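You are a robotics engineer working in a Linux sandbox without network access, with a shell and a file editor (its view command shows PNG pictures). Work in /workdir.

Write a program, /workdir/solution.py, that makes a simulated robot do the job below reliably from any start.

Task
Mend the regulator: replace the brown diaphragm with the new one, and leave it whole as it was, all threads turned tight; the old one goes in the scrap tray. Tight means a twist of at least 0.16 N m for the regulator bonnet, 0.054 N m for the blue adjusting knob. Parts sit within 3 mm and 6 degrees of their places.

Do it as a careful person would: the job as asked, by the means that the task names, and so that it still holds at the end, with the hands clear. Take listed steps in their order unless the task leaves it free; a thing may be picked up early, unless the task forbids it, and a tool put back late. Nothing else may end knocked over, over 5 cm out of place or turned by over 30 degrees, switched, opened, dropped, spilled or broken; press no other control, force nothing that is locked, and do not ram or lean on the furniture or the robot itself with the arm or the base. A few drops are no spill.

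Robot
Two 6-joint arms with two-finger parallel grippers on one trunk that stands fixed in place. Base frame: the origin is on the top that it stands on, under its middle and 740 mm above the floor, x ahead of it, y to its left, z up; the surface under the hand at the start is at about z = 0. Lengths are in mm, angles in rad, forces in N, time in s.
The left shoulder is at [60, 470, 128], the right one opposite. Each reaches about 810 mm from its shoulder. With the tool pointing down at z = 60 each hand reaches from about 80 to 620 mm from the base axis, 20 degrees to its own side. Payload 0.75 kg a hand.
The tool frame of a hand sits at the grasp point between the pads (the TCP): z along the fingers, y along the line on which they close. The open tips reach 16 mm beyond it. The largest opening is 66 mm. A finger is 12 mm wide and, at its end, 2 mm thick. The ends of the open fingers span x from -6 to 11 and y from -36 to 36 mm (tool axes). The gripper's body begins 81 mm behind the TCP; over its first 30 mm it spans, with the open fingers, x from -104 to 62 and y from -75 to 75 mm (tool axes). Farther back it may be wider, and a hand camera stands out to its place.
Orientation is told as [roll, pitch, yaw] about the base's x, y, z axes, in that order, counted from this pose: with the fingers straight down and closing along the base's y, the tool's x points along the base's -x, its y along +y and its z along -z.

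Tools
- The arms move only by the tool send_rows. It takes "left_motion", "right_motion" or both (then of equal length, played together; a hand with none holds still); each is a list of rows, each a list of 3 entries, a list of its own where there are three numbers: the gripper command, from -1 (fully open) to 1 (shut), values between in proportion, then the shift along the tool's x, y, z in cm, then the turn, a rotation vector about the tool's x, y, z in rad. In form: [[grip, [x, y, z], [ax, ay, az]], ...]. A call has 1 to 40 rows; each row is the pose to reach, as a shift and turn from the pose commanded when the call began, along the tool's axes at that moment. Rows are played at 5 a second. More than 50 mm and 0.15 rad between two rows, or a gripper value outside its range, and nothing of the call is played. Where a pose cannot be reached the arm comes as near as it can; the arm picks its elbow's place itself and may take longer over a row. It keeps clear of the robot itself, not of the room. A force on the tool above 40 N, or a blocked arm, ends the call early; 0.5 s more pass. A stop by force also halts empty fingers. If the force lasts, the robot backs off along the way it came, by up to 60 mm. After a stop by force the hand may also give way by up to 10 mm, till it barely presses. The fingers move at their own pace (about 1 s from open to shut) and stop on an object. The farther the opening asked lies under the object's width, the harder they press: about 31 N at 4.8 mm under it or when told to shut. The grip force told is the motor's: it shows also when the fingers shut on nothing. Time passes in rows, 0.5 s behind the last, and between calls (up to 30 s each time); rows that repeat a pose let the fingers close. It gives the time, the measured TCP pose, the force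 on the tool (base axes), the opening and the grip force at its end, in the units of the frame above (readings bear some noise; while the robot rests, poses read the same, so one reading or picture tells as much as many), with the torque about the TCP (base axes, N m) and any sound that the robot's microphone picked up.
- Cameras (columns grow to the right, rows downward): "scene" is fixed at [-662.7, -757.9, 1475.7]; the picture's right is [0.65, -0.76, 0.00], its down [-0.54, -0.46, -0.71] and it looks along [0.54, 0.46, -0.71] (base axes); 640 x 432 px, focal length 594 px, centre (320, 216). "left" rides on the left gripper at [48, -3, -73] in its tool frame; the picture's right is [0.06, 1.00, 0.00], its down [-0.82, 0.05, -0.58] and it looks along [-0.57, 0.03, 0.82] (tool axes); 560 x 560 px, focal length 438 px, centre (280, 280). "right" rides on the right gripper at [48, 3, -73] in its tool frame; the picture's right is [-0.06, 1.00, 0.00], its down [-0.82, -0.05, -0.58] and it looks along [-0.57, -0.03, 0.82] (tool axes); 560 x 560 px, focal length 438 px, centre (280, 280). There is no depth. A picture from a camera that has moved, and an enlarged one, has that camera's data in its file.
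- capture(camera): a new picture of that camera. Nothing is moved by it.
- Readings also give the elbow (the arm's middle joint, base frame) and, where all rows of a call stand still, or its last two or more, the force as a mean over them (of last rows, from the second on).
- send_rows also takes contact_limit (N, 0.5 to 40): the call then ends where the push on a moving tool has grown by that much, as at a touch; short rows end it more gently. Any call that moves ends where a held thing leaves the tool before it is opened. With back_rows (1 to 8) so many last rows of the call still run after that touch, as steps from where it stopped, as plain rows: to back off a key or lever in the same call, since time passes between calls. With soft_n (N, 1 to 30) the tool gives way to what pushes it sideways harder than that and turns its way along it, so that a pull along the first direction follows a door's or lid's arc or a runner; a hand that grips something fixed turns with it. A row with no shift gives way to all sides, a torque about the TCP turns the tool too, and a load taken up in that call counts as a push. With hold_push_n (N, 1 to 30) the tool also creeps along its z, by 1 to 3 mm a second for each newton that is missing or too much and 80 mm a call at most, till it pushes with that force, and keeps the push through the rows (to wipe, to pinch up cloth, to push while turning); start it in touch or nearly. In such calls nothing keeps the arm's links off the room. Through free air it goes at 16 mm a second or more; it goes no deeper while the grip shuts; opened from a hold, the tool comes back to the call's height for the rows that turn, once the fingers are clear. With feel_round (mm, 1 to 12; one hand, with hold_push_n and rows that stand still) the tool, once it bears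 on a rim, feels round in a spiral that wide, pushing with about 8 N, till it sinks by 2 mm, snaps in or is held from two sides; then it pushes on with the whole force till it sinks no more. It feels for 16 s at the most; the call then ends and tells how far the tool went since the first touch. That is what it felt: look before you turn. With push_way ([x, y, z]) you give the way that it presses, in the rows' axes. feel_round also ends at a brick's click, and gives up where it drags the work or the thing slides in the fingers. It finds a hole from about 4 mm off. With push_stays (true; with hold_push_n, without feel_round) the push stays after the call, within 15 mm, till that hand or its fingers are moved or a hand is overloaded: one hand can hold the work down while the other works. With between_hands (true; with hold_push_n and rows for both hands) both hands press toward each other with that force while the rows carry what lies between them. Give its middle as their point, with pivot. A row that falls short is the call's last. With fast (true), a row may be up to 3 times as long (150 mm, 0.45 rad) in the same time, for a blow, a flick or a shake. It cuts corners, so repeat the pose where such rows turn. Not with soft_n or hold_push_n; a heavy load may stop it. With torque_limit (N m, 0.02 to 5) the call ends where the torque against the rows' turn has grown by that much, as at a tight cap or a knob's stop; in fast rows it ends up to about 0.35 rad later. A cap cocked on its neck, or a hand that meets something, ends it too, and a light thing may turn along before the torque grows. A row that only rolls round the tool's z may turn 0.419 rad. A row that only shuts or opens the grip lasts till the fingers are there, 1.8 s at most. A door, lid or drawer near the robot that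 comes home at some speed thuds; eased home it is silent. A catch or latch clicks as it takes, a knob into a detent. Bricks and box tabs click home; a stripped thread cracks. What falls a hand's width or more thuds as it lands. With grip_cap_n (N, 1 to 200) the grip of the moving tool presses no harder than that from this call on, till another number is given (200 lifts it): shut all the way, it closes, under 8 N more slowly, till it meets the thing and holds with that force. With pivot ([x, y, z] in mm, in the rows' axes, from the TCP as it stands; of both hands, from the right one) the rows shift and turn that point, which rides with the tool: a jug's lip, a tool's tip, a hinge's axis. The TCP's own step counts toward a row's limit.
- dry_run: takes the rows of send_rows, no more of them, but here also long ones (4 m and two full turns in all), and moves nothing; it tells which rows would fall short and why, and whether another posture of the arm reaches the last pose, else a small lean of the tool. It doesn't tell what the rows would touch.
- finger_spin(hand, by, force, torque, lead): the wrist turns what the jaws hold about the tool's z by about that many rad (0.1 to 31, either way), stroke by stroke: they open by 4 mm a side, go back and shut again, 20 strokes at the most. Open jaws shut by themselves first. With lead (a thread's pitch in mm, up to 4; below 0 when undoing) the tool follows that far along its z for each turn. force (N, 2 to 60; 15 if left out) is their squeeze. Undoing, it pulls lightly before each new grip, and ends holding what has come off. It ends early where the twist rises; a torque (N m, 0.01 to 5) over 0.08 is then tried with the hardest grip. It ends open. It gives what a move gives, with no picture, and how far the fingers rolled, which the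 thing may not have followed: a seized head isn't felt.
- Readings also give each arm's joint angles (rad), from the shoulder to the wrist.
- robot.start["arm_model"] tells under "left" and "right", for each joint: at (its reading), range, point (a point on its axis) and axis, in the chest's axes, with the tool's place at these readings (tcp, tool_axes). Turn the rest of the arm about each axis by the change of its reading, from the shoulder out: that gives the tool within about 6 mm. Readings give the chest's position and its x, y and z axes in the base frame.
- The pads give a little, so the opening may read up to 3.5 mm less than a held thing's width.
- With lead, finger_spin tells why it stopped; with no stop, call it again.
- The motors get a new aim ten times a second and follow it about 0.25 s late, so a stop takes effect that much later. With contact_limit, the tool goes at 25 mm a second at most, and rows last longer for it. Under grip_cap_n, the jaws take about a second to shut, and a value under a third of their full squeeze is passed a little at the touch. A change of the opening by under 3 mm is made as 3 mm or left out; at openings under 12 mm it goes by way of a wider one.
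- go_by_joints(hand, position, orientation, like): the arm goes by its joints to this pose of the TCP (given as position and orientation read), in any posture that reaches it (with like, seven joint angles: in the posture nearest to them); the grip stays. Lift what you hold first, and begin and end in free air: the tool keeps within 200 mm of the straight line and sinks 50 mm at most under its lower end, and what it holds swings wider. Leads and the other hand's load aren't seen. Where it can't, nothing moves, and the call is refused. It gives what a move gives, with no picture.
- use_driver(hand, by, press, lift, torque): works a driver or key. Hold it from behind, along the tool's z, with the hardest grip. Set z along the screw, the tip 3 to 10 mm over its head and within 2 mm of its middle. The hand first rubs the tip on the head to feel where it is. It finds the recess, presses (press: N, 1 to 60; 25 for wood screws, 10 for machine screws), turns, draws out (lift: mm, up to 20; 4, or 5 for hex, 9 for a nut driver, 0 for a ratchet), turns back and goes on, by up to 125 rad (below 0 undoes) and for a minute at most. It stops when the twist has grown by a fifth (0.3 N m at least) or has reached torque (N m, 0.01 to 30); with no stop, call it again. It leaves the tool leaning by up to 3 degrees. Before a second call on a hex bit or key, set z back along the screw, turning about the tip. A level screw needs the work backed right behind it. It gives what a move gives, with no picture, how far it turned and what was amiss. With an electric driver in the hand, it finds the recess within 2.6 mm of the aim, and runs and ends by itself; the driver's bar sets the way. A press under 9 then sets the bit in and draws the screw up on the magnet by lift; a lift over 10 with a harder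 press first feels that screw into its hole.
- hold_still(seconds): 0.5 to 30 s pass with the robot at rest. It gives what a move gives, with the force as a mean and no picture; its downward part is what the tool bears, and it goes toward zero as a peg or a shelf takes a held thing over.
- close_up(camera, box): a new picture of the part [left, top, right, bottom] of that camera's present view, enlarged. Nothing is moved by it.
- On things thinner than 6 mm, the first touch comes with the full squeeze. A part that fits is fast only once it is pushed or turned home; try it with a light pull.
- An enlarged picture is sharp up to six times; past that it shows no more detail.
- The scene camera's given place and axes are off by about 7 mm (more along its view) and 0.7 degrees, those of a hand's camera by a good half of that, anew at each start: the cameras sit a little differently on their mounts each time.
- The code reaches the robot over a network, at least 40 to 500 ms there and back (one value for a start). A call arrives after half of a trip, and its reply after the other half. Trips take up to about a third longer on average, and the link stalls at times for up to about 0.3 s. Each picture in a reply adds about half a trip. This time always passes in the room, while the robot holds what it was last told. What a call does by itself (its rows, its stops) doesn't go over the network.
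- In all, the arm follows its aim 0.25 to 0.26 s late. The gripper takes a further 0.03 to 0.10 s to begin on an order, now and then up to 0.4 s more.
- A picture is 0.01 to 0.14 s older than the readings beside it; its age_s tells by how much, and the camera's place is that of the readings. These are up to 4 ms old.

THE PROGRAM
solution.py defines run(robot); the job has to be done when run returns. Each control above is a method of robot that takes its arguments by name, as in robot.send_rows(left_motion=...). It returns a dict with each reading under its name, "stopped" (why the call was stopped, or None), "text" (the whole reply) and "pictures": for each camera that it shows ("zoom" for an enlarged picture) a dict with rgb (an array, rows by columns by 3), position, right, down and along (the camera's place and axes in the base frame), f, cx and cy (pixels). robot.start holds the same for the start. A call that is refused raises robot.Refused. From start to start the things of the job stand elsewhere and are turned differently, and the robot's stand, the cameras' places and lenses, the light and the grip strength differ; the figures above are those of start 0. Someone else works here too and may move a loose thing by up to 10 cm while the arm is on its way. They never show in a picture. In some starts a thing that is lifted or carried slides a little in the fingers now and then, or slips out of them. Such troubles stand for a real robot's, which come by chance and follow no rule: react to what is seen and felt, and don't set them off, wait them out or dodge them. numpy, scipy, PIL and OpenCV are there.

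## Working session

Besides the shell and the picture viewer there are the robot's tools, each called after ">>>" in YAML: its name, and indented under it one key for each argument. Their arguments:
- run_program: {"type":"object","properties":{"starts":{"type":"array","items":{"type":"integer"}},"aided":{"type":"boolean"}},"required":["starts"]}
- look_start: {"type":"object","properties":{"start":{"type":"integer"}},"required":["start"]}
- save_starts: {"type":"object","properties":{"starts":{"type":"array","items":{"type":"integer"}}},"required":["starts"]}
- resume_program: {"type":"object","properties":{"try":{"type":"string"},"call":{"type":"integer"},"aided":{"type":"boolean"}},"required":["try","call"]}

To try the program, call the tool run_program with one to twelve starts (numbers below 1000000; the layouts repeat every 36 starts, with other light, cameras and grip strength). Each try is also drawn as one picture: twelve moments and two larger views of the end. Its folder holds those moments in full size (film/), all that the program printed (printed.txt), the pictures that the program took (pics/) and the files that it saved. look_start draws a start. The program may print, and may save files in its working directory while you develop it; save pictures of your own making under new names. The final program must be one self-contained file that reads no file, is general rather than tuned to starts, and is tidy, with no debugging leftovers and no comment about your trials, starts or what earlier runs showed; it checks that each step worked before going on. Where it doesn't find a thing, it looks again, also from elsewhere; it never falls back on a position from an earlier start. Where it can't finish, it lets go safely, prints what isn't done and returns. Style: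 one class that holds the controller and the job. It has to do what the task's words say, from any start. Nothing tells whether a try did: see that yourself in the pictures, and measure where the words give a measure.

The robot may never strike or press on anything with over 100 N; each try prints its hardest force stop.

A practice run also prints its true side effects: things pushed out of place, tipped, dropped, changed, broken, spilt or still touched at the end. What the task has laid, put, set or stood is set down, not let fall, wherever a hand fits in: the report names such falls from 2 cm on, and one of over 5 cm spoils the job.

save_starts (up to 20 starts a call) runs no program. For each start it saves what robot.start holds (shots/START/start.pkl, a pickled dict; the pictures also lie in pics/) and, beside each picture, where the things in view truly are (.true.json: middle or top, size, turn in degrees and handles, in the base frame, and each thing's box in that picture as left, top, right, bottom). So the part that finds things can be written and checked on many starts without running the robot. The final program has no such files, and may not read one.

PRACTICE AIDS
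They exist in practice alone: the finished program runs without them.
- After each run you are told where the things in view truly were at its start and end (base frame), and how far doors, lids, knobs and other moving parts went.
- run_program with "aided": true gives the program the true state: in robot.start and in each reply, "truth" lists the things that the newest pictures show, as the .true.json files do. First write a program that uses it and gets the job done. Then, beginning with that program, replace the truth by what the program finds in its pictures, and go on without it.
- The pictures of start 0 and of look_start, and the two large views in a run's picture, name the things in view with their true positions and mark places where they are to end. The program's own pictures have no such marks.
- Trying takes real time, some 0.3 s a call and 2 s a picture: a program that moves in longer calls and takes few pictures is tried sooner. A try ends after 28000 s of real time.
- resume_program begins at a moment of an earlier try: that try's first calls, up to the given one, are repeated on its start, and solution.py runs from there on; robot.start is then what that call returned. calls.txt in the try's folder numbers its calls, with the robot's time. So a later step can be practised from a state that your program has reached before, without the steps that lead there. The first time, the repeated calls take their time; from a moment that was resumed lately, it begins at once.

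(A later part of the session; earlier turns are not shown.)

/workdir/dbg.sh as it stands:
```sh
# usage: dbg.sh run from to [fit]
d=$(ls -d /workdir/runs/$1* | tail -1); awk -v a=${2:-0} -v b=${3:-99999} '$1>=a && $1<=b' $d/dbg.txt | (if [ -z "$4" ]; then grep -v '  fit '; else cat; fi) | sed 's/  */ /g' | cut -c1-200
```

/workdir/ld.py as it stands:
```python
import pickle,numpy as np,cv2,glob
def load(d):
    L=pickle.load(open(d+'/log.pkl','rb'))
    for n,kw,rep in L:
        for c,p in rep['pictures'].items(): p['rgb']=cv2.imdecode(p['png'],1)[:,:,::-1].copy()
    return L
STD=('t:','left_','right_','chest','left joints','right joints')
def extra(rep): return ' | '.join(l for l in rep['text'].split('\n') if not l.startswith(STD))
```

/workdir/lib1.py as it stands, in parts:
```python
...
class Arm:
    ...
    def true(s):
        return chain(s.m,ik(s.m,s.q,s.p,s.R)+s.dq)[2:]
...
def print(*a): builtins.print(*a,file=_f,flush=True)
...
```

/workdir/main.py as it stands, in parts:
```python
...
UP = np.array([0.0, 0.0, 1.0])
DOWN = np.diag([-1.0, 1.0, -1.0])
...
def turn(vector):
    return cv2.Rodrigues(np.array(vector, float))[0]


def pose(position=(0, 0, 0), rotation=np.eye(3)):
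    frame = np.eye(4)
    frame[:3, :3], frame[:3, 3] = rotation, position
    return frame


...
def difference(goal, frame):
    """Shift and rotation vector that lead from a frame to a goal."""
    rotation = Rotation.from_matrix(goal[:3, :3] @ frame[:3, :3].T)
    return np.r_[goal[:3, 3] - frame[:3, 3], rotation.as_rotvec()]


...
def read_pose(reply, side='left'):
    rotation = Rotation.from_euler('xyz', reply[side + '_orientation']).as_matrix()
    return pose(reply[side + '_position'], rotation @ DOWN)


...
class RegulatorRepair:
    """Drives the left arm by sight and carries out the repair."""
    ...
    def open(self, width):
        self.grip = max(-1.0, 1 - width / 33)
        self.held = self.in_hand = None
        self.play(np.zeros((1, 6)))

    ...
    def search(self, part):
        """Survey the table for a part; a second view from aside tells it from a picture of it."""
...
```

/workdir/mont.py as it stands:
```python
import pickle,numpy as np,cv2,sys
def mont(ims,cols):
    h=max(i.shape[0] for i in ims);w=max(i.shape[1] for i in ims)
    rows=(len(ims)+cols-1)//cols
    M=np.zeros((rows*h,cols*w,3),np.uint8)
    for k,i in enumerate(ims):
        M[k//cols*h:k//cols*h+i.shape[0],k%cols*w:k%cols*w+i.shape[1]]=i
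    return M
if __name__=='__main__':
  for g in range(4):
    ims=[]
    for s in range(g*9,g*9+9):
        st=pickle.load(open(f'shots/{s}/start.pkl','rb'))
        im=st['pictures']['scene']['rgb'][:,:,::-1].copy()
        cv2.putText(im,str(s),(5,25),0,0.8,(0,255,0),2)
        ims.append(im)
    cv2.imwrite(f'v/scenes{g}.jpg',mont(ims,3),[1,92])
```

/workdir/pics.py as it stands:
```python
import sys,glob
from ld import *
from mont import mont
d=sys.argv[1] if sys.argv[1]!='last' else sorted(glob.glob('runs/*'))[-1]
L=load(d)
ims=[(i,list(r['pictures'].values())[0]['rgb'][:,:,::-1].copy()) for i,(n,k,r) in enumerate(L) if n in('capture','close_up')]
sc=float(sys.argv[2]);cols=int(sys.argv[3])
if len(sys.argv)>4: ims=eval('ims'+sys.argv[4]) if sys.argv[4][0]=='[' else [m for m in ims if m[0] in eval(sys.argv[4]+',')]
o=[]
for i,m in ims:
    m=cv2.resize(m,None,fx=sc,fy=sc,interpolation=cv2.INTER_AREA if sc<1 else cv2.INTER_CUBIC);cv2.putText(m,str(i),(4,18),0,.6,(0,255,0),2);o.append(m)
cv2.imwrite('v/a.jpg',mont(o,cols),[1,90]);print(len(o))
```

>>> run_program:
  starts: [0]
  aided: true

```text
start 0: the program ran to its end; ended at 30 s after 160 calls; force stops 0; side effects: none; picture: runs/028_start0/film.png
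truly, at the start (base frame, mm): new diaphragm middle [216.0, 168.0, 9.0], turned -62.0 degrees; regulator bonnet middle [200.0, 320.0, 84.0], turned -90.0 degrees; blue adjusting knob middle [200.0, 320.0, 129.0], turned -90.0 degrees; scrap tray top [198.0, 29.0, 4.0], turned -55.0 degrees; leaflet middle [476.0, 249.0, 133.0], turned -101.0 degrees; red hose plug middle [318.0, -360.0, 9.0], turned -90.0 degrees; hose chart middle [580.0, -450.0, 148.0], turned -90.0 degrees; red hose middle [225.0, -287.0, 5.0]; work gloves middle [468.0, 726.0, 13.0], turned -170.0 degrees; red hose plug middle [318.0, -215.0, 9.0], turned -90.0 degrees; blue hose plug middle [318.0, -155.0, 9.0], turned -90.0 degrees
truly, at the end (base frame, mm): new diaphragm middle [216.0, 168.0, 9.0], turned -62.0 degrees; regulator bonnet middle [200.0, 320.0, 84.0], turned -90.0 degrees; blue adjusting knob middle [200.0, 320.0, 129.0], turned -90.0 degrees; scrap tray top [198.0, 29.0, 4.0], turned -55.0 degrees; leaflet middle [476.0, 249.0, 133.0], turned -101.0 degrees; red hose plug middle [318.0, -360.0, 9.0], turned -90.0 degrees; hose chart middle [580.0, -450.0, 148.0], turned -90.0 degrees; red hose middle [225.0, -287.0, 5.0]; work gloves middle [468.0, 726.0, 13.0], turned -170.0 degrees; red hose plug middle [318.0, -215.0, 9.0], turned -90.0 degrees; blue hose plug middle [318.0, -155.0, 9.0], turned -90.0 degrees
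dict_keys(['stopped', 'text', 'left hand would fall short', 'truth', 'pictures']) left hand would fall short: row 20, 21, 22, 23, 24, 25, 26, 27, 28, 29, 30, 31, 32, 33, 34, 35, 36, 37, 38, 39, 40 (row 20: the arm would meet the robot's body; short by 7.0 mm and 0.0 rad; no clear posture reaches the last pose from here)
```

```bash
cd /workdir && cat > dev/rd.py <<'E'
import pickle,re,numpy as np
out=pickle.load(open('runs/028_start0/map.pkl','rb'))
tab={}
for z,yaw,ang,rs,t in out:
    m=re.search(r'\(row (\d+): ([^;]*);',t)
    if m: k=int(m.group(1)); s='%3d%s'%(rs[max(k-2,0)], 'B' if 'body' in m.group(2) else 'O' if 'other' in m.group(2) else 'J')
    else: s=' -- '
    tab.setdefault((z,round(np.degrees(ang))),[]).append(s)
print('yaw      ',[-120,-90,-60,-30,0,30,60,90])
for k in sorted(tab,key=lambda k:(k[1],k[0])): print('z%3d a%2d'%k,*tab[k],sep='  ')
E
python3 dev/rd.py; python3 - <<'E'
import json,numpy as np
for s in range(36):
    T={}
    for c in ['scene','left','right']:
        for t in json.load(open(f'/workdir/shots/{s}/pics/000_{c}.true.json'))['things']: T.setdefault(t['name'],t)
    g=lambda n:[round(v) for v in (T[n].get('centre') or T[n].get('top'))[:2]]+[T[n].get('yaw')] if n in T else None
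    print(s,'reg',g('regulator bonnet'),'new',g('new diaphragm'),'tray',g('scrap tray'),'leaf',g('leaflet'))
E
```

```text
yaw       [-120, -90, -60, -30, 0, 30, 60, 90]
z 10 a 0  162B  162B  162B  162B  162B  162B  162B  162B
z 60 a 0  162B  162B  168B  162B  162B  162B  168B  162B
z120 a 0  162B  168B  168B  168B  168B  168B  168B  168B
z200 a 0  168B  168B  168B  168B  168B  168B  168B  168B
z300 a 0  270J  270J  270J  270J  270J  270J  270J  270J
z 10 a30  168B  168B  168B  168B  168B  168B  168B  168B
z 60 a30  168B  168B  168B  168B  168B  168B  168B  168B
z120 a30  168B  168B  168B  168B  168B  168B  168B  168B
z200 a30  168B  168B  168B  168B  168B  168B  168B  168B
z300 a30  174B  174B  168B  174B  174B  174B  168B  174B
z 10 a60  234B  234B  234B  234B  234B  234B  234B  234B
z 60 a60  234B  234B  234B  234B  234B  234B  234B  234B
z120 a60  240B  240B  240B  240B  240B  240B  240B  240B
z200 a60  240B  240B  240B  240B  240B  240B  240B  240B
z300 a60  240B  240B  240B  240B  240B  240B  240B  240B
z 10 a90  270B  270B  270B  270B  270B  270B  270B  270B
z 60 a90  270B  270B  270B  270B  270B  270B  270B  270B
z120 a90  270B  270B  270B  270B  270B  270B  270B  270B
z200 a90  270B  270B  270B  270B  270B  270B  270B  270B
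z300 a90  270B  270B  270B  270B  270B  270B  270B  270B
0 reg [200, 320, -90.0] new [216, 168, -62.0] tray [198, 29, -55.0] leaf [476, 249, -101.0]
1 reg [250, 70, -90.0] new [147, 52, -131.0] tray [314, -83, -82.0] leaf [513, 117, -95.0]
2 reg [150, 320, -90.0] new [36, 145, -128.0] tray [272, 44, -80.0] leaf [384, 376, -77.0]
3 reg [250, 270, -90.0] new [278, 164, 160.0] tray [223, -16, 138.0] leaf [491, 175, -74.0]
4 reg [300, 120, -90.0] new [342, -29, 39.0] tray [218, -81, -68.0] leaf [629, 160, -90.0]
5 reg [250, 270, -90.0] new [134, 163, 92.0] tray [264, 97, -148.0] leaf [530, 190, -81.0]
6 reg [250, 270, -90.0] new [266, 45, -83.0] tray [51, 131, -118.0] leaf [462, 173, -86.0]
7 reg [250, 220, -90.0] new [183, 131, 118.0] tray [171, -69, -93.0] leaf [454, 286, -87.0]
8 reg [300, 270, -90.0] new [332, 93, -124.0] tray [214, 51, -91.0] leaf [545, 211, -101.0]
9 reg [200, 120, -90.0] new [152, -41, 156.0] tray [141, -166, -29.0] leaf [413, 178, -86.0]
10 reg [250, 170, -90.0] new [148, 179, 34.0] tray [298, -147, -107.0] leaf [439, 195, -99.0]
11 reg [200, 320, -90.0] new [83, 223, -119.0] tray [208, 124, 6.0] leaf [439, 266, -84.0]
12 reg [200, 320, -90.0] new [273, 139, 23.0] tray [89, 130, -39.0] leaf [506, 381, -97.0]
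13 reg [300, 120, -90.0] new [195, 81, 139.0] tray [222, -150, -78.0] leaf [574, 34, -100.0]
14 reg [200, 120, -90.0] new [300, 148, 173.0] tray [152, -120, -24.0] leaf [460, 62, -93.0]
15 reg [250, 70, -90.0] new [167, 30, -90.0] tray [187, -104, -73.0] leaf [497, 76, -105.0]
16 reg [300, 120, -90.0] new [117, -2, -12.0] tray [363, -61, -122.0] leaf [611, 139, -86.0]
17 reg [150, 320, -90.0] new [15, 186, 165.0] tray [166, 94, -166.0] leaf [354, 363, -88.0]
18 reg [150, 320, -90.0] new [108, 51, -29.0] tray [26, 231, 68.0] leaf [419, 334, -89.0]
19 reg [300, 270, -90.0] new [298, 100, 139.0] tray [292, -27, -90.0] leaf [556, 197, -109.0]
20 reg [300, 120, -90.0] new [155, -24, -69.0] tray [272, -88, -115.0] leaf [574, 19, -93.0]
21 reg [300, 220, -90.0] new [278, 22, 161.0] tray [386, -53, -96.0] leaf None
22 reg [250, 170, -90.0] new [284, -6, -46.0] tray [219, -134, -110.0] leaf [570, 202, -93.0]
23 reg [250, 220, -90.0] new [280, -84, 82.0] tray [306, 62, -148.0] leaf [567, 263, -93.0]
24 reg [250, 220, -90.0] new [183, 98, 57.0] tray [310, 70, -106.0] leaf [513, 150, -91.0]
25 reg [250, 320, -90.0] new [274, 179, -60.0] tray [268, 18, -107.0] leaf [539, 296, -84.0]
26 reg [300, 120, -90.0] new [174, 83, 166.0] tray [216, -50, -66.0] leaf [574, 159, -83.0]
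27 reg [250, 70, -90.0] new [302, -123, -154.0] tray [131, 87, 153.0] leaf [558, 45, -84.0]
28 reg [250, 70, -90.0] new [210, -66, -143.0] tray [347, -117, -104.0] leaf [556, 61, -91.0]
29 reg [300, 320, -90.0] new [378, 172, -12.0] tray [337, -6, -121.0] leaf [603, 281, -97.0]
30 reg [200, 120, -90.0] new [140, 35, -149.0] tray [247, -130, -57.0] leaf [512, 71, -91.0]
31 reg [300, 270, -90.0] new [246, 133, 6.0] tray [298, -36, -79.0] leaf [603, 307, -82.0]
32 reg [200, 320, -90.0] new [118, 80, 30.0] tray [267, 80, -114.0] leaf [491, 256, -101.0]
33 reg [250, 320, -90.0] new [212, 225, 62.0] tray [196, 94, -128.0] leaf [465, 360, -73.0]
34 reg [250, 270, -90.0] new [113, 33, -154.0] tray [263, 122, 42.0] leaf [477, 192, -92.0]
35 reg [200, 220, -90.0] new [163, 91, 132.0] tray [226, -100, -72.0] leaf [442, 168, -94.0]
```

```bash
cd /workdir && cat > dev/map2.py <<'E'

def run(robot):
    import pickle,re
    j=RegulatorRepair(robot)
    here=read_pose(robot.start)
    def rows(goals):
        return [[-1,(s[:3]/10).tolist(),s[3:].tolist()] for s in (difference(inv(here)@g,np.eye(4)) for g in goals)]
    f=open('out.txt','w')
    def ask(tag,goals):
        try: t=robot.dry_run(left_motion=rows(goals))['text']
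        except robot.Refused as e: t='REFUSED '+str(e)
        print(tag,re.sub(r'(row \d+)(, \d+)+',r'\1..',t),file=f)
    for r in (200,320,450):
      for z in (20,200):
        for b in (-75,-80,-85,-90,-95,-100,-110,-120,-140,75,85,100,120):
            a=np.radians(b); p=j.shoulder*[1,1,0]+[r*np.cos(a),r*np.sin(a),z]
            ask((r,z,b,p.round()),[pose(p,turn(a*UP)@DOWN)])
    for p in ([75,27,60],[100,36,60],[130,47,60],[36,145,20],[15,186,20],[117,-2,20]):
        for yaw in (0,-90,90,180):
            ask((p,yaw),[pose(p,turn(np.radians(yaw)*UP)@DOWN)])
E
cat main.py dev/map2.py > solution.py
```

```text
(no output)
```

>>> run_program:
  starts: [2]
  aided: true

```text
start 2: the program ran to its end; ended at 35 s after 102 calls; force stops 0; side effects: none; picture: runs/029_start2/film.png
truly, at the start (base frame, mm): new diaphragm middle [36.0, 145.0, 9.0], turned -128.0 degrees; regulator bonnet middle [150.0, 320.0, 84.0], turned -90.0 degrees; blue adjusting knob middle [150.0, 320.0, 129.0], turned -90.0 degrees; scrap tray top [272.0, 44.0, 4.0], turned -80.0 degrees; leaflet middle [384.0, 376.0, 133.0], turned -77.0 degrees; hose chart middle [530.0, -450.0, 148.0], turned -90.0 degrees; red hose plug middle [268.0, -360.0, 9.0], turned -90.0 degrees; red hose middle [175.0, -287.0, 5.0]; scrap tray middle [272.0, 44.0, 15.0], turned -80.0 degrees; work gloves middle [418.0, 726.0, 13.0], turned -170.0 degrees; blue hose plug middle [268.0, -155.0, 9.0], turned -90.0 degrees
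truly, at the end (base frame, mm): new diaphragm middle [36.0, 145.0, 9.0], turned -128.0 degrees; regulator bonnet middle [150.0, 320.0, 84.0], turned -90.0 degrees; blue adjusting knob middle [150.0, 320.0, 129.0], turned -90.0 degrees; scrap tray top [272.0, 44.0, 4.0], turned -80.0 degrees; leaflet middle [384.0, 376.0, 133.0], turned -77.0 degrees; hose chart middle [530.0, -450.0, 148.0], turned -90.0 degrees; red hose plug middle [268.0, -360.0, 9.0], turned -90.0 degrees; red hose middle [175.0, -287.0, 5.0]; scrap tray middle [272.0, 44.0, 15.0], turned -80.0 degrees; work gloves middle [418.0, 726.0, 13.0], turned -170.0 degrees; blue hose plug middle [268.0, -155.0, 9.0], turned -90.0 degrees
```

```bash
cd /workdir && cut -c1-260 runs/029_start2/out.txt | sed 's/left hand would fall short/SHORT/; s/the arm would meet the robot.s body/BODY/; s/array//'
```

```text
(200, 20, -75, ([112., 277.,  20.])) every row is in reach
(200, 20, -80, ([ 95., 273.,  20.])) SHORT: row 1 (row 1: BODY; short by 14.0 mm and 0.052 rad; no clear posture reaches the last pose from here; it does with the tool turned by [-0.052, 0.262, 0.0] rad 
(200, 20, -85, ([ 78., 271.,  20.])) SHORT: row 1 (row 1: BODY; short by 37.0 mm and 0.14 rad; no clear posture reaches the last pose from here; it does with the tool turned by [-0.017, 0.262, 0.0] rad a
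(200, 20, -90, ([ 60., 270.,  20.])) SHORT: row 1 (row 1: BODY; short by 59.0 mm and 0.227 rad; no clear posture reaches the last pose from here; it does with the tool turned by [0.0, 0.262, 0.0] rad abo
(200, 20, -95, ([ 43., 271.,  20.])) SHORT: row 1 (row 1: BODY; short by 78.0 mm and 0.314 rad; no clear posture reaches the last pose from here; it does with the tool turned by [0.052, 0.524, 0.0] rad a
(200, 20, -100, ([ 25., 273.,  20.])) SHORT: row 1 (row 1: BODY; short by 97.0 mm and 0.401 rad; no clear posture reaches the last pose from here; it does with the tool turned by [0.087, 0.524, 0.0] rad 
(200, 20, -110, ([ -8., 282.,  20.])) SHORT: row 1 (row 1: BODY; short by 131.0 mm and 0.541 rad; no clear posture reaches the last pose from here)
(200, 20, -120, ([-40., 297.,  20.])) SHORT: row 1 (row 1: BODY; short by 161.0 mm and 0.698 rad; no clear posture reaches the last pose from here)
(200, 20, -140, ([-93., 341.,  20.])) SHORT: row 1 (row 1: BODY; short by 207.0 mm and 0.96 rad; no clear posture reaches the last pose from here)
(200, 20, 75, ([112., 663.,  20.])) SHORT: row 1 (row 1: BODY; short by 42.0 mm and 0.122 rad; no clear posture reaches the last pose from here; it does with the tool turned by [0.07, 0.244, 0.0] rad abo
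(200, 20, 85, ([ 78., 669.,  20.])) SHORT: row 1 (row 1: BODY; short by 84.0 mm and 0.262 rad; no clear posture reaches the last pose from here; it does with the tool turned by [0.052, 0.524, 0.0] rad ab
(200, 20, 100, ([ 25., 667.,  20.])) SHORT: row 1 (row 1: BODY; short by 136.0 mm and 0.471 rad; no clear posture reaches the last pose from here)
(200, 20, 120, ([-40., 643.,  20.])) SHORT: row 1 (row 1: BODY; short by 191.0 mm and 0.733 rad; no clear posture reaches the last pose from here)
(200, 200, -75, ([112., 277., 200.])) every row is in reach
(200, 200, -80, ([ 95., 273., 200.])) SHORT: row 1 (row 1: BODY; short by 14.0 mm and 0.07 rad; no clear posture reaches the last pose from here; it does with the tool turned by [-0.052, 0.262, 0.0] rad 
(200, 200, -85, ([ 78., 271., 200.])) SHORT: row 1 (row 1: BODY; short by 31.0 mm and 0.14 rad; no clear posture reaches the last pose from here; it does with the tool turned by [-0.017, 0.262, 0.0] rad 
(200, 200, -90, ([ 60., 270., 200.])) SHORT: row 1 (row 1: BODY; short by 49.0 mm and 0.227 rad; no clear posture reaches the last pose from here; it does with the tool turned by [0.0, 0.262, 0.0] rad ab
(200, 200, -95, ([ 43., 271., 200.])) SHORT: row 1 (row 1: BODY; short by 66.0 mm and 0.314 rad; no clear posture reaches the last pose from here; it does with the tool turned by [0.052, 0.524, 0.0] rad 
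(200, 200, -100, ([ 25., 273., 200.])) SHORT: row 1 (row 1: BODY; short by 83.0 mm and 0.401 rad; no clear posture reaches the last pose from here; it does with the tool turned by [0.087, 0.524, 0.0] rad
(200, 200, -110, ([ -8., 282., 200.])) SHORT: row 1 (row 1: BODY; short by 113.0 mm and 0.541 rad; no clear posture reaches the last pose from here)
(200, 200, -120, ([-40., 297., 200.])) SHORT: row 1 (row 1: BODY; short by 141.0 mm and 0.698 rad; no clear posture reaches the last pose from here)
(200, 200, -140, ([-93., 341., 200.])) SHORT: row 1 (row 1: BODY; short by 185.0 mm and 0.96 rad; no clear posture reaches the last pose from here)
(200, 200, 75, ([112., 663., 200.])) SHORT: row 1 (row 1: BODY; short by 39.0 mm and 0.14 rad; no clear posture reaches the last pose from here; it does with the tool turned by [0.07, 0.244, 0.0] rad abo
(200, 200, 85, ([ 78., 669., 200.])) SHORT: row 1 (row 1: BODY; short by 76.0 mm and 0.279 rad; no clear posture reaches the last pose from here; it does with the tool turned by [0.052, 0.524, 0.0] rad a
(200, 200, 100, ([ 25., 667., 200.])) SHORT: row 1 (row 1: BODY; short by 122.0 mm and 0.471 rad; no clear posture reaches the last pose from here)
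(200, 200, 120, ([-40., 643., 200.])) SHORT: row 1 (row 1: BODY; short by 169.0 mm and 0.716 rad; no clear posture reaches the last pose from here)
(320, 20, -75, ([143., 161.,  20.])) every row is in reach
(320, 20, -80, ([116., 155.,  20.])) SHORT: row 1 (row 1: BODY; short by 25.0 mm and 0.087 rad; no clear posture reaches the last pose from here; it does with the tool turned by [-0.052, 0.262, 0.0] rad 
(320, 20, -85, ([ 88., 151.,  20.])) SHORT: row 1 (row 1: BODY; short by 62.0 mm and 0.192 rad; no clear posture reaches the last pose from here; it does with the tool turned by [-0.017, 0.262, 0.0] rad 
(320, 20, -90, ([ 60., 150.,  20.])) SHORT: row 1 (row 1: BODY; short by 96.0 mm and 0.332 rad; no clear posture reaches the last pose from here; it does with the tool turned by [0.0, 0.524, 0.0] rad abo
(320, 20, -95, ([ 32., 151.,  20.])) SHORT: row 1 (row 1: BODY; short by 126.0 mm and 0.436 rad; no clear posture reaches the last pose from here)
(320, 20, -100, ([  5., 155.,  20.])) SHORT: row 1 (row 1: BODY; short by 155.0 mm and 0.559 rad; no clear posture reaches the last pose from here)
(320, 20, -110, ([-49., 169.,  20.])) SHORT: row 1 (row 1: BODY; short by 205.0 mm and 0.75 rad; no clear posture reaches the last pose from here)
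(320, 20, -120, ([-100.,  193.,   20.])) SHORT: row 1 (row 1: BODY; short by 249.0 mm and 0.925 rad; no clear posture reaches the last pose from here)
(320, 20, -140, ([-185.,  264.,   20.])) SHORT: row 1 (row 1: BODY; short by 314.0 mm and 1.239 rad; no clear posture reaches the last pose from here)
(320, 20, 75, ([143., 779.,  20.])) SHORT: row 1 (row 1: BODY; short by 74.0 mm and 0.192 rad; no clear posture reaches the last pose from here; it does with the tool turned by [-0.262, 0.454, 0.0] rad a
(320, 20, 85, ([ 88., 789.,  20.])) SHORT: row 1 (row 1: BODY; short by 140.0 mm and 0.367 rad; no clear posture reaches the last pose from here)
(320, 20, 100, ([  5., 785.,  20.])) SHORT: row 1 (row 1: BODY; short by 219.0 mm and 0.628 rad; no clear posture reaches the last pose from here)
(320, 20, 120, ([-100.,  747.,   20.])) SHORT: row 1 (row 1: BODY; short by 292.0 mm and 0.942 rad; no clear posture reaches the last pose from here)
(320, 200, -75, ([143., 161., 200.])) every row is in reach
(320, 200, -80, ([116., 155., 200.])) SHORT: row 1 (row 1: BODY; short by 23.0 mm and 0.087 rad; no clear posture reaches the last pose from here; it does with the tool turned by [-0.052, 0.262, 0.0] rad
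(320, 200, -85, ([ 88., 151., 200.])) SHORT: row 1 (row 1: BODY; short by 55.0 mm and 0.209 rad; no clear posture reaches the last pose from here; it does with the tool turned by [-0.017, 0.262, 0.0] rad
(320, 200, -90, ([ 60., 150., 200.])) SHORT: row 1 (row 1: BODY; short by 83.0 mm and 0.332 rad; no clear posture reaches the last pose from here; it does with the tool turned by [0.0, 0.524, 0.0] rad ab
(320, 200, -95, ([ 32., 151., 200.])) SHORT: row 1 (row 1: BODY; short by 111.0 mm and 0.454 rad; no clear posture reaches the last pose from here)
(320, 200, -100, ([  5., 155., 200.])) SHORT: row 1 (row 1: BODY; short by 137.0 mm and 0.559 rad; no clear posture reaches the last pose from here)
(320, 200, -110, ([-49., 169., 200.])) SHORT: row 1 (row 1: BODY; short by 185.0 mm and 0.75 rad; no clear posture reaches the last pose from here)
(320, 200, -120, ([-100.,  193.,  200.])) SHORT: row 1 (row 1: BODY; short by 225.0 mm and 0.925 rad; no clear posture reaches the last pose from here)
(320, 200, -140, ([-185.,  264.,  200.])) SHORT: row 1 (row 1: BODY; short by 290.0 mm and 1.257 rad; no clear posture reaches the last pose from here)
(320, 200, 75, ([143., 779., 200.])) SHORT: row 1 (row 1: BODY; short by 70.0 mm and 0.209 rad; no clear posture reaches the last pose from here; it does with the tool turned by [-0.262, 0.454, 0.0] rad 
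(320, 200, 85, ([ 88., 789., 200.])) SHORT: row 1 (row 1: BODY; short by 130.0 mm and 0.384 rad; no clear posture reaches the last pose from here)
(320, 200, 100, ([  5., 785., 200.])) SHORT: row 1 (row 1: BODY; short by 203.0 mm and 0.646 rad; no clear posture reaches the last pose from here)
(320, 200, 120, ([-100.,  747.,  200.])) SHORT: row 1 (row 1: BODY; short by 272.0 mm and 0.942 rad; no clear posture reaches the last pose from here)
(450, 20, -75, ([177.,  35.,  20.])) every row is in reach
(450, 20, -80, ([138.,  27.,  20.])) SHORT: row 1 (row 1: BODY; short by 40.0 mm and 0.105 rad; no clear posture reaches the last pose from here; it does with the tool turned by [-0.052, 0.262, 0.0] rad 
(450, 20, -85, ([99., 22., 20.])) SHORT: row 1 (row 1: BODY; short by 96.0 mm and 0.279 rad; no clear posture reaches the last pose from here; it does with the tool turned by [-0.052, 0.524, 0.0] rad abo
(450, 20, -90, ([60., 20., 20.])) SHORT: row 1 (row 1: BODY; short by 145.0 mm and 0.419 rad; no clear posture reaches the last pose from here)
(450, 20, -95, ([21., 22., 20.])) SHORT: row 1 (row 1: BODY; short by 188.0 mm and 0.559 rad; no clear posture reaches the last pose from here)
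(450, 20, -100, ([-18.,  27.,  20.])) SHORT: row 1 (row 1: BODY; short by 226.0 mm and 0.681 rad; no clear posture reaches the last pose from here)
(450, 20, -110, ([-94.,  47.,  20.])) SHORT: row 1 (row 1: BODY; short by 293.0 mm and 0.908 rad; no clear posture reaches the last pose from here)
(450, 20, -120, ([-165.,   80.,   20.])) SHORT: row 1 (row 1: BODY; short by 348.0 mm and 1.1 rad; no clear posture reaches the last pose from here)
(450, 20, -140, ([-285.,  181.,   20.])) SHORT: row 1 (row 1: BODY; short by 431.0 mm and 1.449 rad; no clear posture reaches the last pose from here)
(450, 20, 75, ([177., 905.,  20.])) SHORT: row 1 (row 1: BODY; short by 115.0 mm and 0.262 rad; no clear posture reaches the last pose from here; it does with the tool turned by [0.14, 0.506, 0.0] rad ab
(450, 20, 85, ([ 99., 918.,  20.])) SHORT: row 1 (row 1: BODY; short by 209.0 mm and 0.471 rad; no clear posture reaches the last pose from here)
(450, 20, 100, ([-18., 913.,  20.])) SHORT: row 1 (row 1: BODY; short by 316.0 mm and 0.785 rad; no clear posture reaches the last pose from here)
(450, 20, 120, ([-165.,  860.,   20.])) SHORT: row 1 (row 1: BODY; short by 409.0 mm and 1.134 rad; no clear posture reaches the last pose from here)
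(450, 200, -75, ([177.,  35., 200.])) every row is in reach
(450, 200, -80, ([138.,  27., 200.])) SHORT: row 1 (row 1: BODY; short by 39.0 mm and 0.122 rad; no clear posture reaches the last pose from here; it does with the tool turned by [-0.052, 0.262, 0.0] rad
(450, 200, -85, ([ 99.,  22., 200.])) SHORT: row 1 (row 1: BODY; short by 87.0 mm and 0.279 rad; no clear posture reaches the last pose from here; it does with the tool turned by [-0.052, 0.524, 0.0] rad
(450, 200, -90, ([ 60.,  20., 200.])) SHORT: row 1 (row 1: BODY; short by 131.0 mm and 0.419 rad; no clear posture reaches the last pose from here)
(450, 200, -95, ([ 21.,  22., 200.])) SHORT: row 1 (row 1: BODY; short by 170.0 mm and 0.576 rad; no clear posture reaches the last pose from here)
(450, 200, -100, ([-18.,  27., 200.])) SHORT: row 1 (row 1: BODY; short by 207.0 mm and 0.681 rad; no clear posture reaches the last pose from here)
(450, 200, -110, ([-94.,  47., 200.])) SHORT: row 1 (row 1: BODY; short by 271.0 mm and 0.925 rad; no clear posture reaches the last pose from here)
(450, 200, -120, ([-165.,   80.,  200.])) SHORT: row 1 (row 1: BODY; short by 325.0 mm and 1.117 rad; no clear posture reaches the last pose from here)
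(450, 200, -140, ([-285.,  181.,  200.])) SHORT: row 1 (row 1: BODY; short by 406.0 mm and 1.449 rad; no clear posture reaches the last pose from here)
(450, 200, 75, ([177., 905., 200.])) SHORT: row 1 (row 1: BODY; short by 110.0 mm and 0.262 rad; no clear posture reaches the last pose from here; it does with the tool turned by [0.14, 0.506, 0.0] rad a
(450, 200, 85, ([ 99., 918., 200.])) SHORT: row 1 (row 1: BODY; short by 198.0 mm and 0.489 rad; no clear posture reaches the last pose from here)
(450, 200, 100, ([-18., 913., 200.])) SHORT: row 1 (row 1: BODY; short by 299.0 mm and 0.785 rad; no clear posture reaches the last pose from here)
(450, 200, 120, ([-165.,  860.,  200.])) SHORT: row 1 (row 1: BODY; short by 388.0 mm and 1.134 rad; no clear posture reaches the last pose from here)
([75, 27, 60], 0) SHORT: row 1 (row 1: BODY; short by 120.0 mm and 0.0 rad; no clear posture reaches the last pose from here; it does with the tool turned by [0.0, 0.524, 0.0] rad about the base axes)
([75, 27, 60], -90) SHORT: row 1 (row 1: BODY; short by 121.0 mm and 0.367 rad; no clear posture reaches the last pose from here; it does with the tool turned by [0.0, 0.524, 0.0] rad about the base axes)
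([75, 27, 60], 90) SHORT: row 1 (row 1: BODY; short by 120.0 mm and 0.367 rad; no clear posture reaches the last pose from here; it does with the tool turned by [0.0, 0.524, 0.0] rad about the base axes)
([75, 27, 60], 180) SHORT: row 1 (row 1: BODY; short by 121.0 mm and 0.75 rad; no clear posture reaches the last pose from here; it does with the tool turned by [0.0, 0.524, 0.0] rad about the base axes)
([100, 36, 60], 0) SHORT: row 1 (row 1: BODY; short by 87.0 mm and 0.0 rad; no clear posture reaches the last pose from here; it does with the tool turned by [-0.367, 0.367, 0.0] rad about the base axes)
([100, 36, 60], -90) SHORT: row 1 (row 1: BODY; short by 86.0 mm and 0.279 rad; no clear posture reaches the last pose from here; it does with the tool turned by [0.0, 0.524, 0.0] rad about the base axes)
([100, 36, 60], 90) SHORT: row 1 (row 1: BODY; short by 86.0 mm and 0.279 rad; no clear posture reaches the last pose from here; it does with the tool turned by [-0.367, 0.367, 0.0] rad about the base axes)
([100, 36, 60], 180) SHORT: row 1 (row 1: BODY; short by 88.0 mm and 0.576 rad; no clear posture reaches the last pose from here; it does with the tool turned by [-0.367, 0.367, 0.0] rad about the base axes)
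([130, 47, 60], 0) SHORT: row 1 (row 1: BODY; short by 43.0 mm and 0.0 rad; no clear posture reaches the last pose from here; it does with the tool turned by [-0.192, 0.192, 0.0] rad about the base axes)
([130, 47, 60], -90) SHORT: row 1 (row 1: BODY; short by 43.0 mm and 0.14 rad; no clear posture reaches the last pose from here; it does with the tool turned by [0.0, 0.262, 0.0] rad about the base axes)
([130, 47, 60], 90) SHORT: row 1 (row 1: BODY; short by 43.0 mm and 0.14 rad; no clear posture reaches the last pose from here; it does with the tool turned by [-0.192, 0.192, 0.0] rad about the base axes)
([130, 47, 60], 180) SHORT: row 1 (row 1: BODY; short by 44.0 mm and 0.314 rad; no clear posture reaches the last pose from here; it does with the tool turned by [-0.192, 0.192, 0.0] rad about the base axes)
([36, 145, 20], 0) SHORT: row 1 (row 1: BODY; short by 124.0 mm and 0.0 rad; no clear posture reaches the last pose from here; it does with the tool turned by [0.0, 0.524, 0.0] rad about the base axes)
([36, 145, 20], -90) SHORT: row 1 (row 1: BODY; short by 124.0 mm and 0.401 rad; no clear posture reaches the last pose from here; it does with the tool turned by [0.0, 0.524, 0.0] rad about the base axes)
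([36, 145, 20], 90) SHORT: row 1 (row 1: BODY; short by 124.0 mm and 0.401 rad; no clear posture reaches the last pose from here; it does with the tool turned by [0.0, 0.524, 0.0] rad about the base axes)
([36, 145, 20], 180) SHORT: row 1 (row 1: BODY; short by 125.0 mm and 0.838 rad; no clear posture reaches the last pose from here; it does with the tool turned by [0.0, 0.524, 0.0] rad about the base axes)
([15, 186, 20], 0) SHORT: row 1 (row 1: BODY; short by 134.0 mm and 0.0 rad; no clear posture reaches the last pose from here)
([15, 186, 20], -90) SHORT: row 1 (row 1: BODY; short by 134.0 mm and 0.454 rad; no clear posture reaches the last pose from here)
([15, 186, 20], 90) SHORT: row 1 (row 1: BODY; short by 134.0 mm and 0.454 rad; no clear posture reaches the last pose from here)
([15, 186, 20], 180) SHORT: row 1 (row 1: BODY; short by 134.0 mm and 0.89 rad; no clear posture reaches the last pose from here)
([117, -2, 20], 0) SHORT: row 1 (row 1: BODY; short by 83.0 mm and 0.0 rad; no clear posture reaches the last pose from here; it does with the tool turned by [-0.367, 0.367, 0.0] rad about the base axes)
([117, -2, 20], -90) SHORT: row 1 (row 1: BODY; short by 83.0 mm and 0.244 rad; no clear posture reaches the last pose from here; it does with the tool turned by [0.0, 0.524, 0.0] rad about the base axes)
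([117, -2, 20], 90) SHORT: row 1 (row 1: BODY; short by 83.0 mm and 0.244 rad; no clear posture reaches the last pose from here; it does with the tool turned by [-0.367, 0.367, 0.0] rad about the base axes)
([117, -2, 20], 180) SHORT: row 1 (row 1: BODY; short by 85.0 mm and 0.524 rad; no clear posture reaches the last pose from here; it does with the tool turned by [-0.367, 0.367, 0.0] rad about the base axes)
```

```bash
cd /workdir && sh dbg.sh 027_start4 0 20 | head -40; python3 pics.py runs/027_start4 0.6 4; python3 - <<'E'
import pickle
for s in range(36):
    st=pickle.load(open(f'/workdir/shots/{s}/start.pkl','rb'))
    print(s,st['left_position'],st['right_position'],st['left_orientation'],st['right_orientation'],st['chest position'],st['arm_model']['left']['point'][1])
E
```

```text
 1 !! None right hand out of reach, approached as far as the arm can: row 5 (row 5: joint 5 at its end (1 is at the shoulder); short by 8.0 mm and 0.0 rad)
 1 TRUE new diaphragm [342.0, -29.0, 9.0] tilt 0 [0.0, 18.0]
 1 TRUE regulator bonnet [300.0, 120.0, 84.0] tilt 0 [52.0, 116.0]
 1 TRUE blue adjusting knob [300.0, 120.0, 129.0] tilt 0 [109.0, 149.0]
 1 TRUE scrap tray [218.0, -81.0, 15.0] tilt 0 [0.0, 30.0]
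 1 TRUE leaflet [629.0, 160.0, 133.0] tilt 0 [0.0, 265.0]
 1 > find_regulator t=1.6
 2 move -> True n=1 at <[188. 271.8 300.1] t0.1 y-0> err [ 2. -1.8 -0.1] F[5.2, -6.7, 5.6]
 3 spot_regulator view -> None 
 4 move -> True n=1 at <[190.2 59.6 298.1] t0.6 y0> err [-0.2 0.4 1.9] F[-4.8, 15.1, -10.0]
 5 spot_regulator view -> None 
 7 move -> True n=2 at <[156.4 279.8 300.4] t0.1 y-90> err [ 3.6 0.2 -0.4] F[2.9, -7.3, 5.2]
 8 spot_regulator view -> None 
 9 move -> True n=1 at <[204.4 89.9 299.2] t0.6 y-90> err [-4.4 0.1 0.8] F[-5.2, 13.2, -9.7]
 10 spot_regulator view -> None 
 11 !! None left hand out of reach, approached as far as the arm can: row 7 (row 7: the arm would meet the other arm; short by 11.0 mm and 0.017 rad)
 11 move -> False n=1 at <[262. 18.7 301.4] t9.3 y-92> err [ 18. -18.7 -1.4] F[-8.7, 19.5, -12.7]
 12 !! None left hand out of reach, approached as far as the arm can: row 1 (row 1: the arm would meet the other arm; short by 6.0 mm and 0.017 rad)
 12 move -> False n=1 at <[262. 18.6 301.5] t9.3 y-92> err [ 38. 151.4 -1.5] F[-9.3, 18.1, -11.6]
 13 !! None left hand out of reach, approached as far as the arm can: row 1 (row 1: the arm would meet the other arm; short by 6.0 mm and 0.017 rad)
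 13 move -> False n=1 at <[262.1 18.5 301.5] t9.3 y-92> err [-72.1 311.5 -1.5] F[-8.7, 16.8, -11.5]
 14 !! None left hand out of reach, approached as far as the arm can: row 1 (row 1: the arm would meet the other arm; short by 6.0 mm and 0.017 rad)
 14 move -> False n=1 at <[262.1 18.5 301.5] t9.3 y-92> err [-72.1 251.5 -1.5] F[-9.4, 17.4, -9.6]
 15 !! None left hand out of reach, approached as far as the arm can: row 1 (row 1: the arm would meet the other arm; short by 4.0 mm and 0.017 rad)
 15 move -> False n=1 at <[262.1 18.5 301.5] t9.4 y-92> err [-72.1 41.5 -1.5] F[-8.1, 16.0, -9.8]
 16 !! None left hand out of reach, approached as far as the arm can: row 1 (row 1: the arm would meet the other arm; short by 6.0 mm and 0.017 rad)
 16 move -> False n=1 at <[262.1 18.4 301.6] t9.4 y-92> err [-102.1 261.6 -1.6] F[-7.7, 15.9, -9.4]
 17 !! None left hand out of reach, approached as far as the arm can: row 1 (row 1: the arm would meet the other arm; short by 5.0 mm and 0.017 rad)
 17 move -> False n=1 at <[262.1 18.4 301.6] t9.4 y-92> err [-62.1 71.6 -1.6] F[-7.8, 15.5, -8.2]
 18 !! None left hand out of reach, approached as far as the arm can: row 1 (row 1: the arm would meet the other arm; short by 10.0 mm and 0.017 rad)
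 18 move -> False n=1 at <[262.2 18.3 301.6] t9.4 y-92> err [ 17.8 -18.3 -1.6] F[-7.8, 13.5, -7.5]
 19 !! None left hand out of reach, approached as far as the arm can: row 1 (row 1: the arm would meet the other arm; short by 6.0 mm and 0.017 rad)
 19 move -> False n=1 at <[262.2 18.3 301.6] t9.4 y-92> err [ 37.8 151.7 -1.6] F[-7.3, 12.7, -6.8]
 20 !! None left hand out of reach, approached as far as the arm can: row 1 (row 1: the arm would meet the other arm; short by 6.0 mm and 0.017 rad)
 20 move -> False n=1 at <[262.2 18.3 301.6] t9.4 y-92> err [-72.2 311.7 -1.6] F[-6.8, 13.0, -6.8]
 20 > withdraw t=33.5
4
0 [399.1, 441.5, 272.3] [300.6, -469.6, 325.5] [0.004, 0.014, 0.0] [-0.002, 0.012, -0.002] [-0.0, -0.0, 128.2] [60.0, 470.0, 0.0]
1 [337.7, 246.6, 272.2] [275.4, -84.6, 270.8] [0.01, 0.011, -0.002] [-0.014, 0.007, 0.005] [0.0, 0.1, 128.0] [60.0, 470.0, 0.0]
2 [364.4, 377.5, 272.6] [300.7, -470.0, 325.2] [0.002, 0.012, -0.002] [-0.002, 0.011, 0.004] [0.1, -0.1, 128.0] [60.0, 470.0, 0.0]
3 [285.5, 305.5, 359.9] [300.9, -469.8, 325.2] [0.007, 0.01, -0.002] [0.0, 0.01, -0.002] [0.2, -0.1, 128.1] [60.0, 470.0, 0.0]
4 [392.0, 336.3, 271.7] [281.6, -64.9, 294.0] [0.007, 0.014, -0.002] [-0.012, 0.007, 0.003] [0.1, 0.0, 127.9] [60.0, 470.0, 0.0]
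5 [266.9, 322.7, 353.1] [300.8, -469.7, 324.8] [0.007, 0.009, 0.0] [-0.002, 0.012, 0.003] [-0.0, 0.1, 128.0] [60.0, 470.0, 0.0]
6 [350.0, 409.2, 313.2] [300.7, -470.0, 325.1] [0.005, 0.014, -0.002] [-0.002, 0.01, 0.004] [0.0, -0.1, 128.1] [60.0, 470.0, 0.0]
7 [351.9, 441.0, 308.8] [300.2, -469.8, 325.0] [0.003, 0.012, 0.0] [-0.002, 0.012, 0.005] [-0.1, -0.0, 128.2] [60.0, 470.0, 0.0]
8 [315.8, 339.0, 302.0] [300.5, -470.0, 325.2] [0.007, 0.012, 0.0] [0.0, 0.01, 0.004] [-0.1, 0.1, 128.0] [60.0, 470.0, 0.0]
9 [338.9, 245.0, 272.0] [286.2, -37.5, 270.6] [0.009, 0.011, -0.002] [-0.014, 0.009, 0.004] [-0.1, -0.1, 128.1] [60.0, 470.0, 0.0]
10 [310.5, 346.1, 272.4] [300.9, -470.0, 325.2] [0.007, 0.012, 0.0] [0.0, 0.011, -0.002] [-0.2, 0.1, 128.0] [60.0, 470.0, 0.0]
11 [273.2, 317.2, 351.8] [300.9, -470.2, 325.0] [0.009, 0.01, 0.0] [-0.002, 0.011, 0.002] [0.0, 0.1, 128.0] [60.0, 470.0, 0.0]
12 [293.6, 339.0, 328.0] [300.4, -470.0, 324.9] [0.007, 0.009, -0.002] [-0.002, 0.012, 0.0] [-0.2, 0.2, 128.0] [60.0, 470.0, 0.0]
13 [285.2, 210.1, 294.9] [281.6, -61.6, 270.5] [0.012, 0.008, -0.002] [-0.016, 0.009, 0.005] [0.1, -0.1, 128.1] [60.0, 470.0, 0.0]
14 [387.8, 409.2, 272.1] [300.9, -469.7, 324.9] [0.0, 0.014, -0.002] [0.0, 0.012, 0.003] [-0.1, 0.0, 128.1] [60.0, 470.0, 0.0]
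15 [294.4, 195.2, 272.3] [284.5, -48.1, 270.4] [0.01, 0.009, -0.002] [-0.014, 0.009, 0.005] [0.2, -0.0, 127.9] [60.0, 470.0, 0.0]
16 [330.6, 255.8, 272.0] [285.9, -38.2, 270.6] [0.012, 0.011, -0.004] [-0.014, 0.009, 0.007] [-0.1, -0.1, 128.0] [60.0, 470.0, 0.0]
17 [278.7, 398.0, 347.1] [300.5, -470.0, 325.2] [0.004, 0.011, -0.002] [-0.002, 0.012, 0.0] [0.0, -0.0, 128.0] [60.0, 470.0, 0.0]
18 [278.0, 312.8, 361.3] [300.8, -470.7, 325.2] [0.007, 0.011, -0.002] [-0.002, 0.011, 0.002] [0.0, -0.0, 128.1] [60.0, 470.0, 0.0]
19 [380.2, 414.1, 272.4] [300.8, -469.7, 325.3] [0.003, 0.012, 0.0] [0.0, 0.01, 0.0] [0.1, -0.1, 128.1] [60.0, 470.0, 0.0]
20 [296.5, 192.4, 272.5] [283.0, -57.9, 270.8] [0.009, 0.011, -0.002] [-0.012, 0.007, 0.005] [-0.1, 0.0, 128.2] [60.0, 470.0, 0.0]
21 [271.3, 388.4, 308.5] [300.6, -469.9, 325.4] [0.005, 0.01, 0.0] [-0.002, 0.011, 0.004] [-0.0, -0.0, 127.9] [60.0, 470.0, 0.0]
22 [310.6, 280.9, 334.9] [300.3, -470.5, 325.1] [0.008, 0.009, -0.002] [-0.004, 0.012, 0.001] [-0.0, -0.1, 128.0] [60.0, 470.0, 0.0]
23 [304.5, 398.8, 273.0] [300.5, -470.3, 325.0] [0.005, 0.012, -0.002] [-0.004, 0.012, -0.002] [0.2, -0.0, 127.9] [60.0, 470.0, 0.0]
24 [271.8, 318.7, 363.6] [300.9, -470.2, 324.9] [0.009, 0.011, 0.0] [-0.001, 0.012, 0.004] [-0.0, -0.1, 127.9] [60.0, 470.0, 0.0]
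25 [255.7, 331.0, 366.7] [300.8, -470.4, 325.4] [0.007, 0.011, -0.002] [-0.002, 0.012, -0.002] [-0.1, -0.2, 127.9] [60.0, 470.0, 0.0]
26 [310.6, 279.7, 272.7] [284.1, -50.7, 270.3] [0.008, 0.009, -0.002] [-0.016, 0.009, 0.003] [0.2, 0.2, 128.0] [60.0, 470.0, 0.0]
27 [330.4, 256.4, 273.0] [277.1, -79.8, 271.1] [0.006, 0.009, -0.003] [-0.014, 0.008, 0.003] [-0.0, -0.0, 128.1] [60.0, 470.0, 0.0]
28 [310.1, 169.1, 271.6] [280.4, -66.8, 270.7] [0.012, 0.009, -0.004] [-0.014, 0.009, 0.005] [0.0, 0.1, 127.9] [60.0, 470.0, 0.0]
29 [367.2, 387.0, 272.9] [300.7, -470.2, 325.0] [0.003, 0.013, 0.0] [-0.002, 0.01, -0.002] [0.1, -0.0, 127.9] [60.0, 470.0, 0.0]
30 [327.2, 260.6, 272.2] [300.6, -469.2, 325.2] [0.009, 0.01, -0.002] [0.001, 0.012, 0.003] [0.1, 0.1, 127.9] [60.0, 470.0, 0.0]
31 [289.9, 397.7, 346.8] [300.6, -469.2, 325.2] [0.005, 0.011, 0.0] [0.004, 0.01, 0.003] [0.1, 0.0, 128.0] [60.0, 470.0, 0.0]
32 [306.5, 350.1, 273.2] [300.5, -469.7, 325.4] [0.005, 0.01, 0.0] [0.002, 0.01, 0.003] [-0.1, -0.1, 128.1] [60.0, 470.0, 0.0]
33 [276.5, 314.5, 364.7] [300.7, -470.4, 324.8] [0.009, 0.009, -0.002] [-0.002, 0.012, 0.002] [0.2, -0.1, 128.1] [60.0, 470.0, 0.0]
34 [290.0, 302.4, 354.8] [300.9, -470.1, 325.1] [0.008, 0.009, -0.002] [-0.002, 0.011, -0.004] [0.0, -0.1, 128.1] [60.0, 470.0, 0.0]
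35 [332.5, 493.4, 272.6] [300.6, -469.4, 325.1] [0.002, 0.014, 0.0] [0.002, 0.012, 0.0] [-0.1, -0.0, 128.0] [60.0, 470.0, 0.0]
```

View /workdir/v/a.jpg

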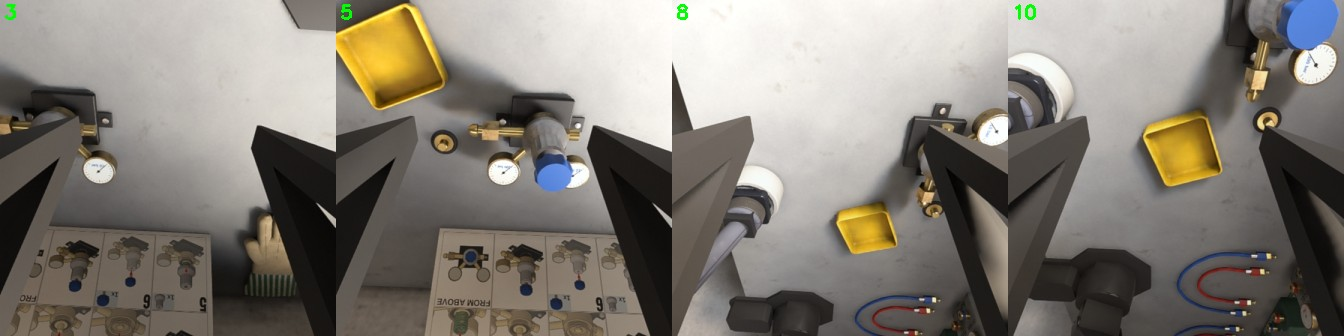

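```bash
cd /workdir && python3 - <<'E'
from ld import load
import numpy as np
for s in (0,1,2,5):
    L=load(f'runs/027_start{s}')
    ok=[r['left_joint angles'][0] for n,k,r in L if 'left_joint angles' in r and 'as far' not in r['text']]
    bad=[r['left_joint angles'][0] for n,k,r in L if 'left_joint angles' in r and 'as far' in r['text']]
    print(s,sorted(ok)[-4:],bad[:10])
E
cp main.py old/main_027.py
```

```text
0 [1.154, 1.26, 1.285, 1.342] [1.34, 1.335, 1.339, 1.34, 1.34, 1.342, 1.342, 1.342, 1.342, 1.342]
1 [1.316, 1.323, 1.342, 1.342] [1.335, 1.339, 1.339, 1.339, 1.339, 1.339, 1.339, 1.34, 1.34, 1.34]
2 [1.264, 1.264, 1.333, 1.339] [1.335, 1.337, 1.34, 1.34]
5 [1.339, 1.339, 1.339, 1.339] [1.337, 1.339, 1.339, 1.339, 1.339, 1.339, 1.339, 1.339, 1.339, 1.34]
```

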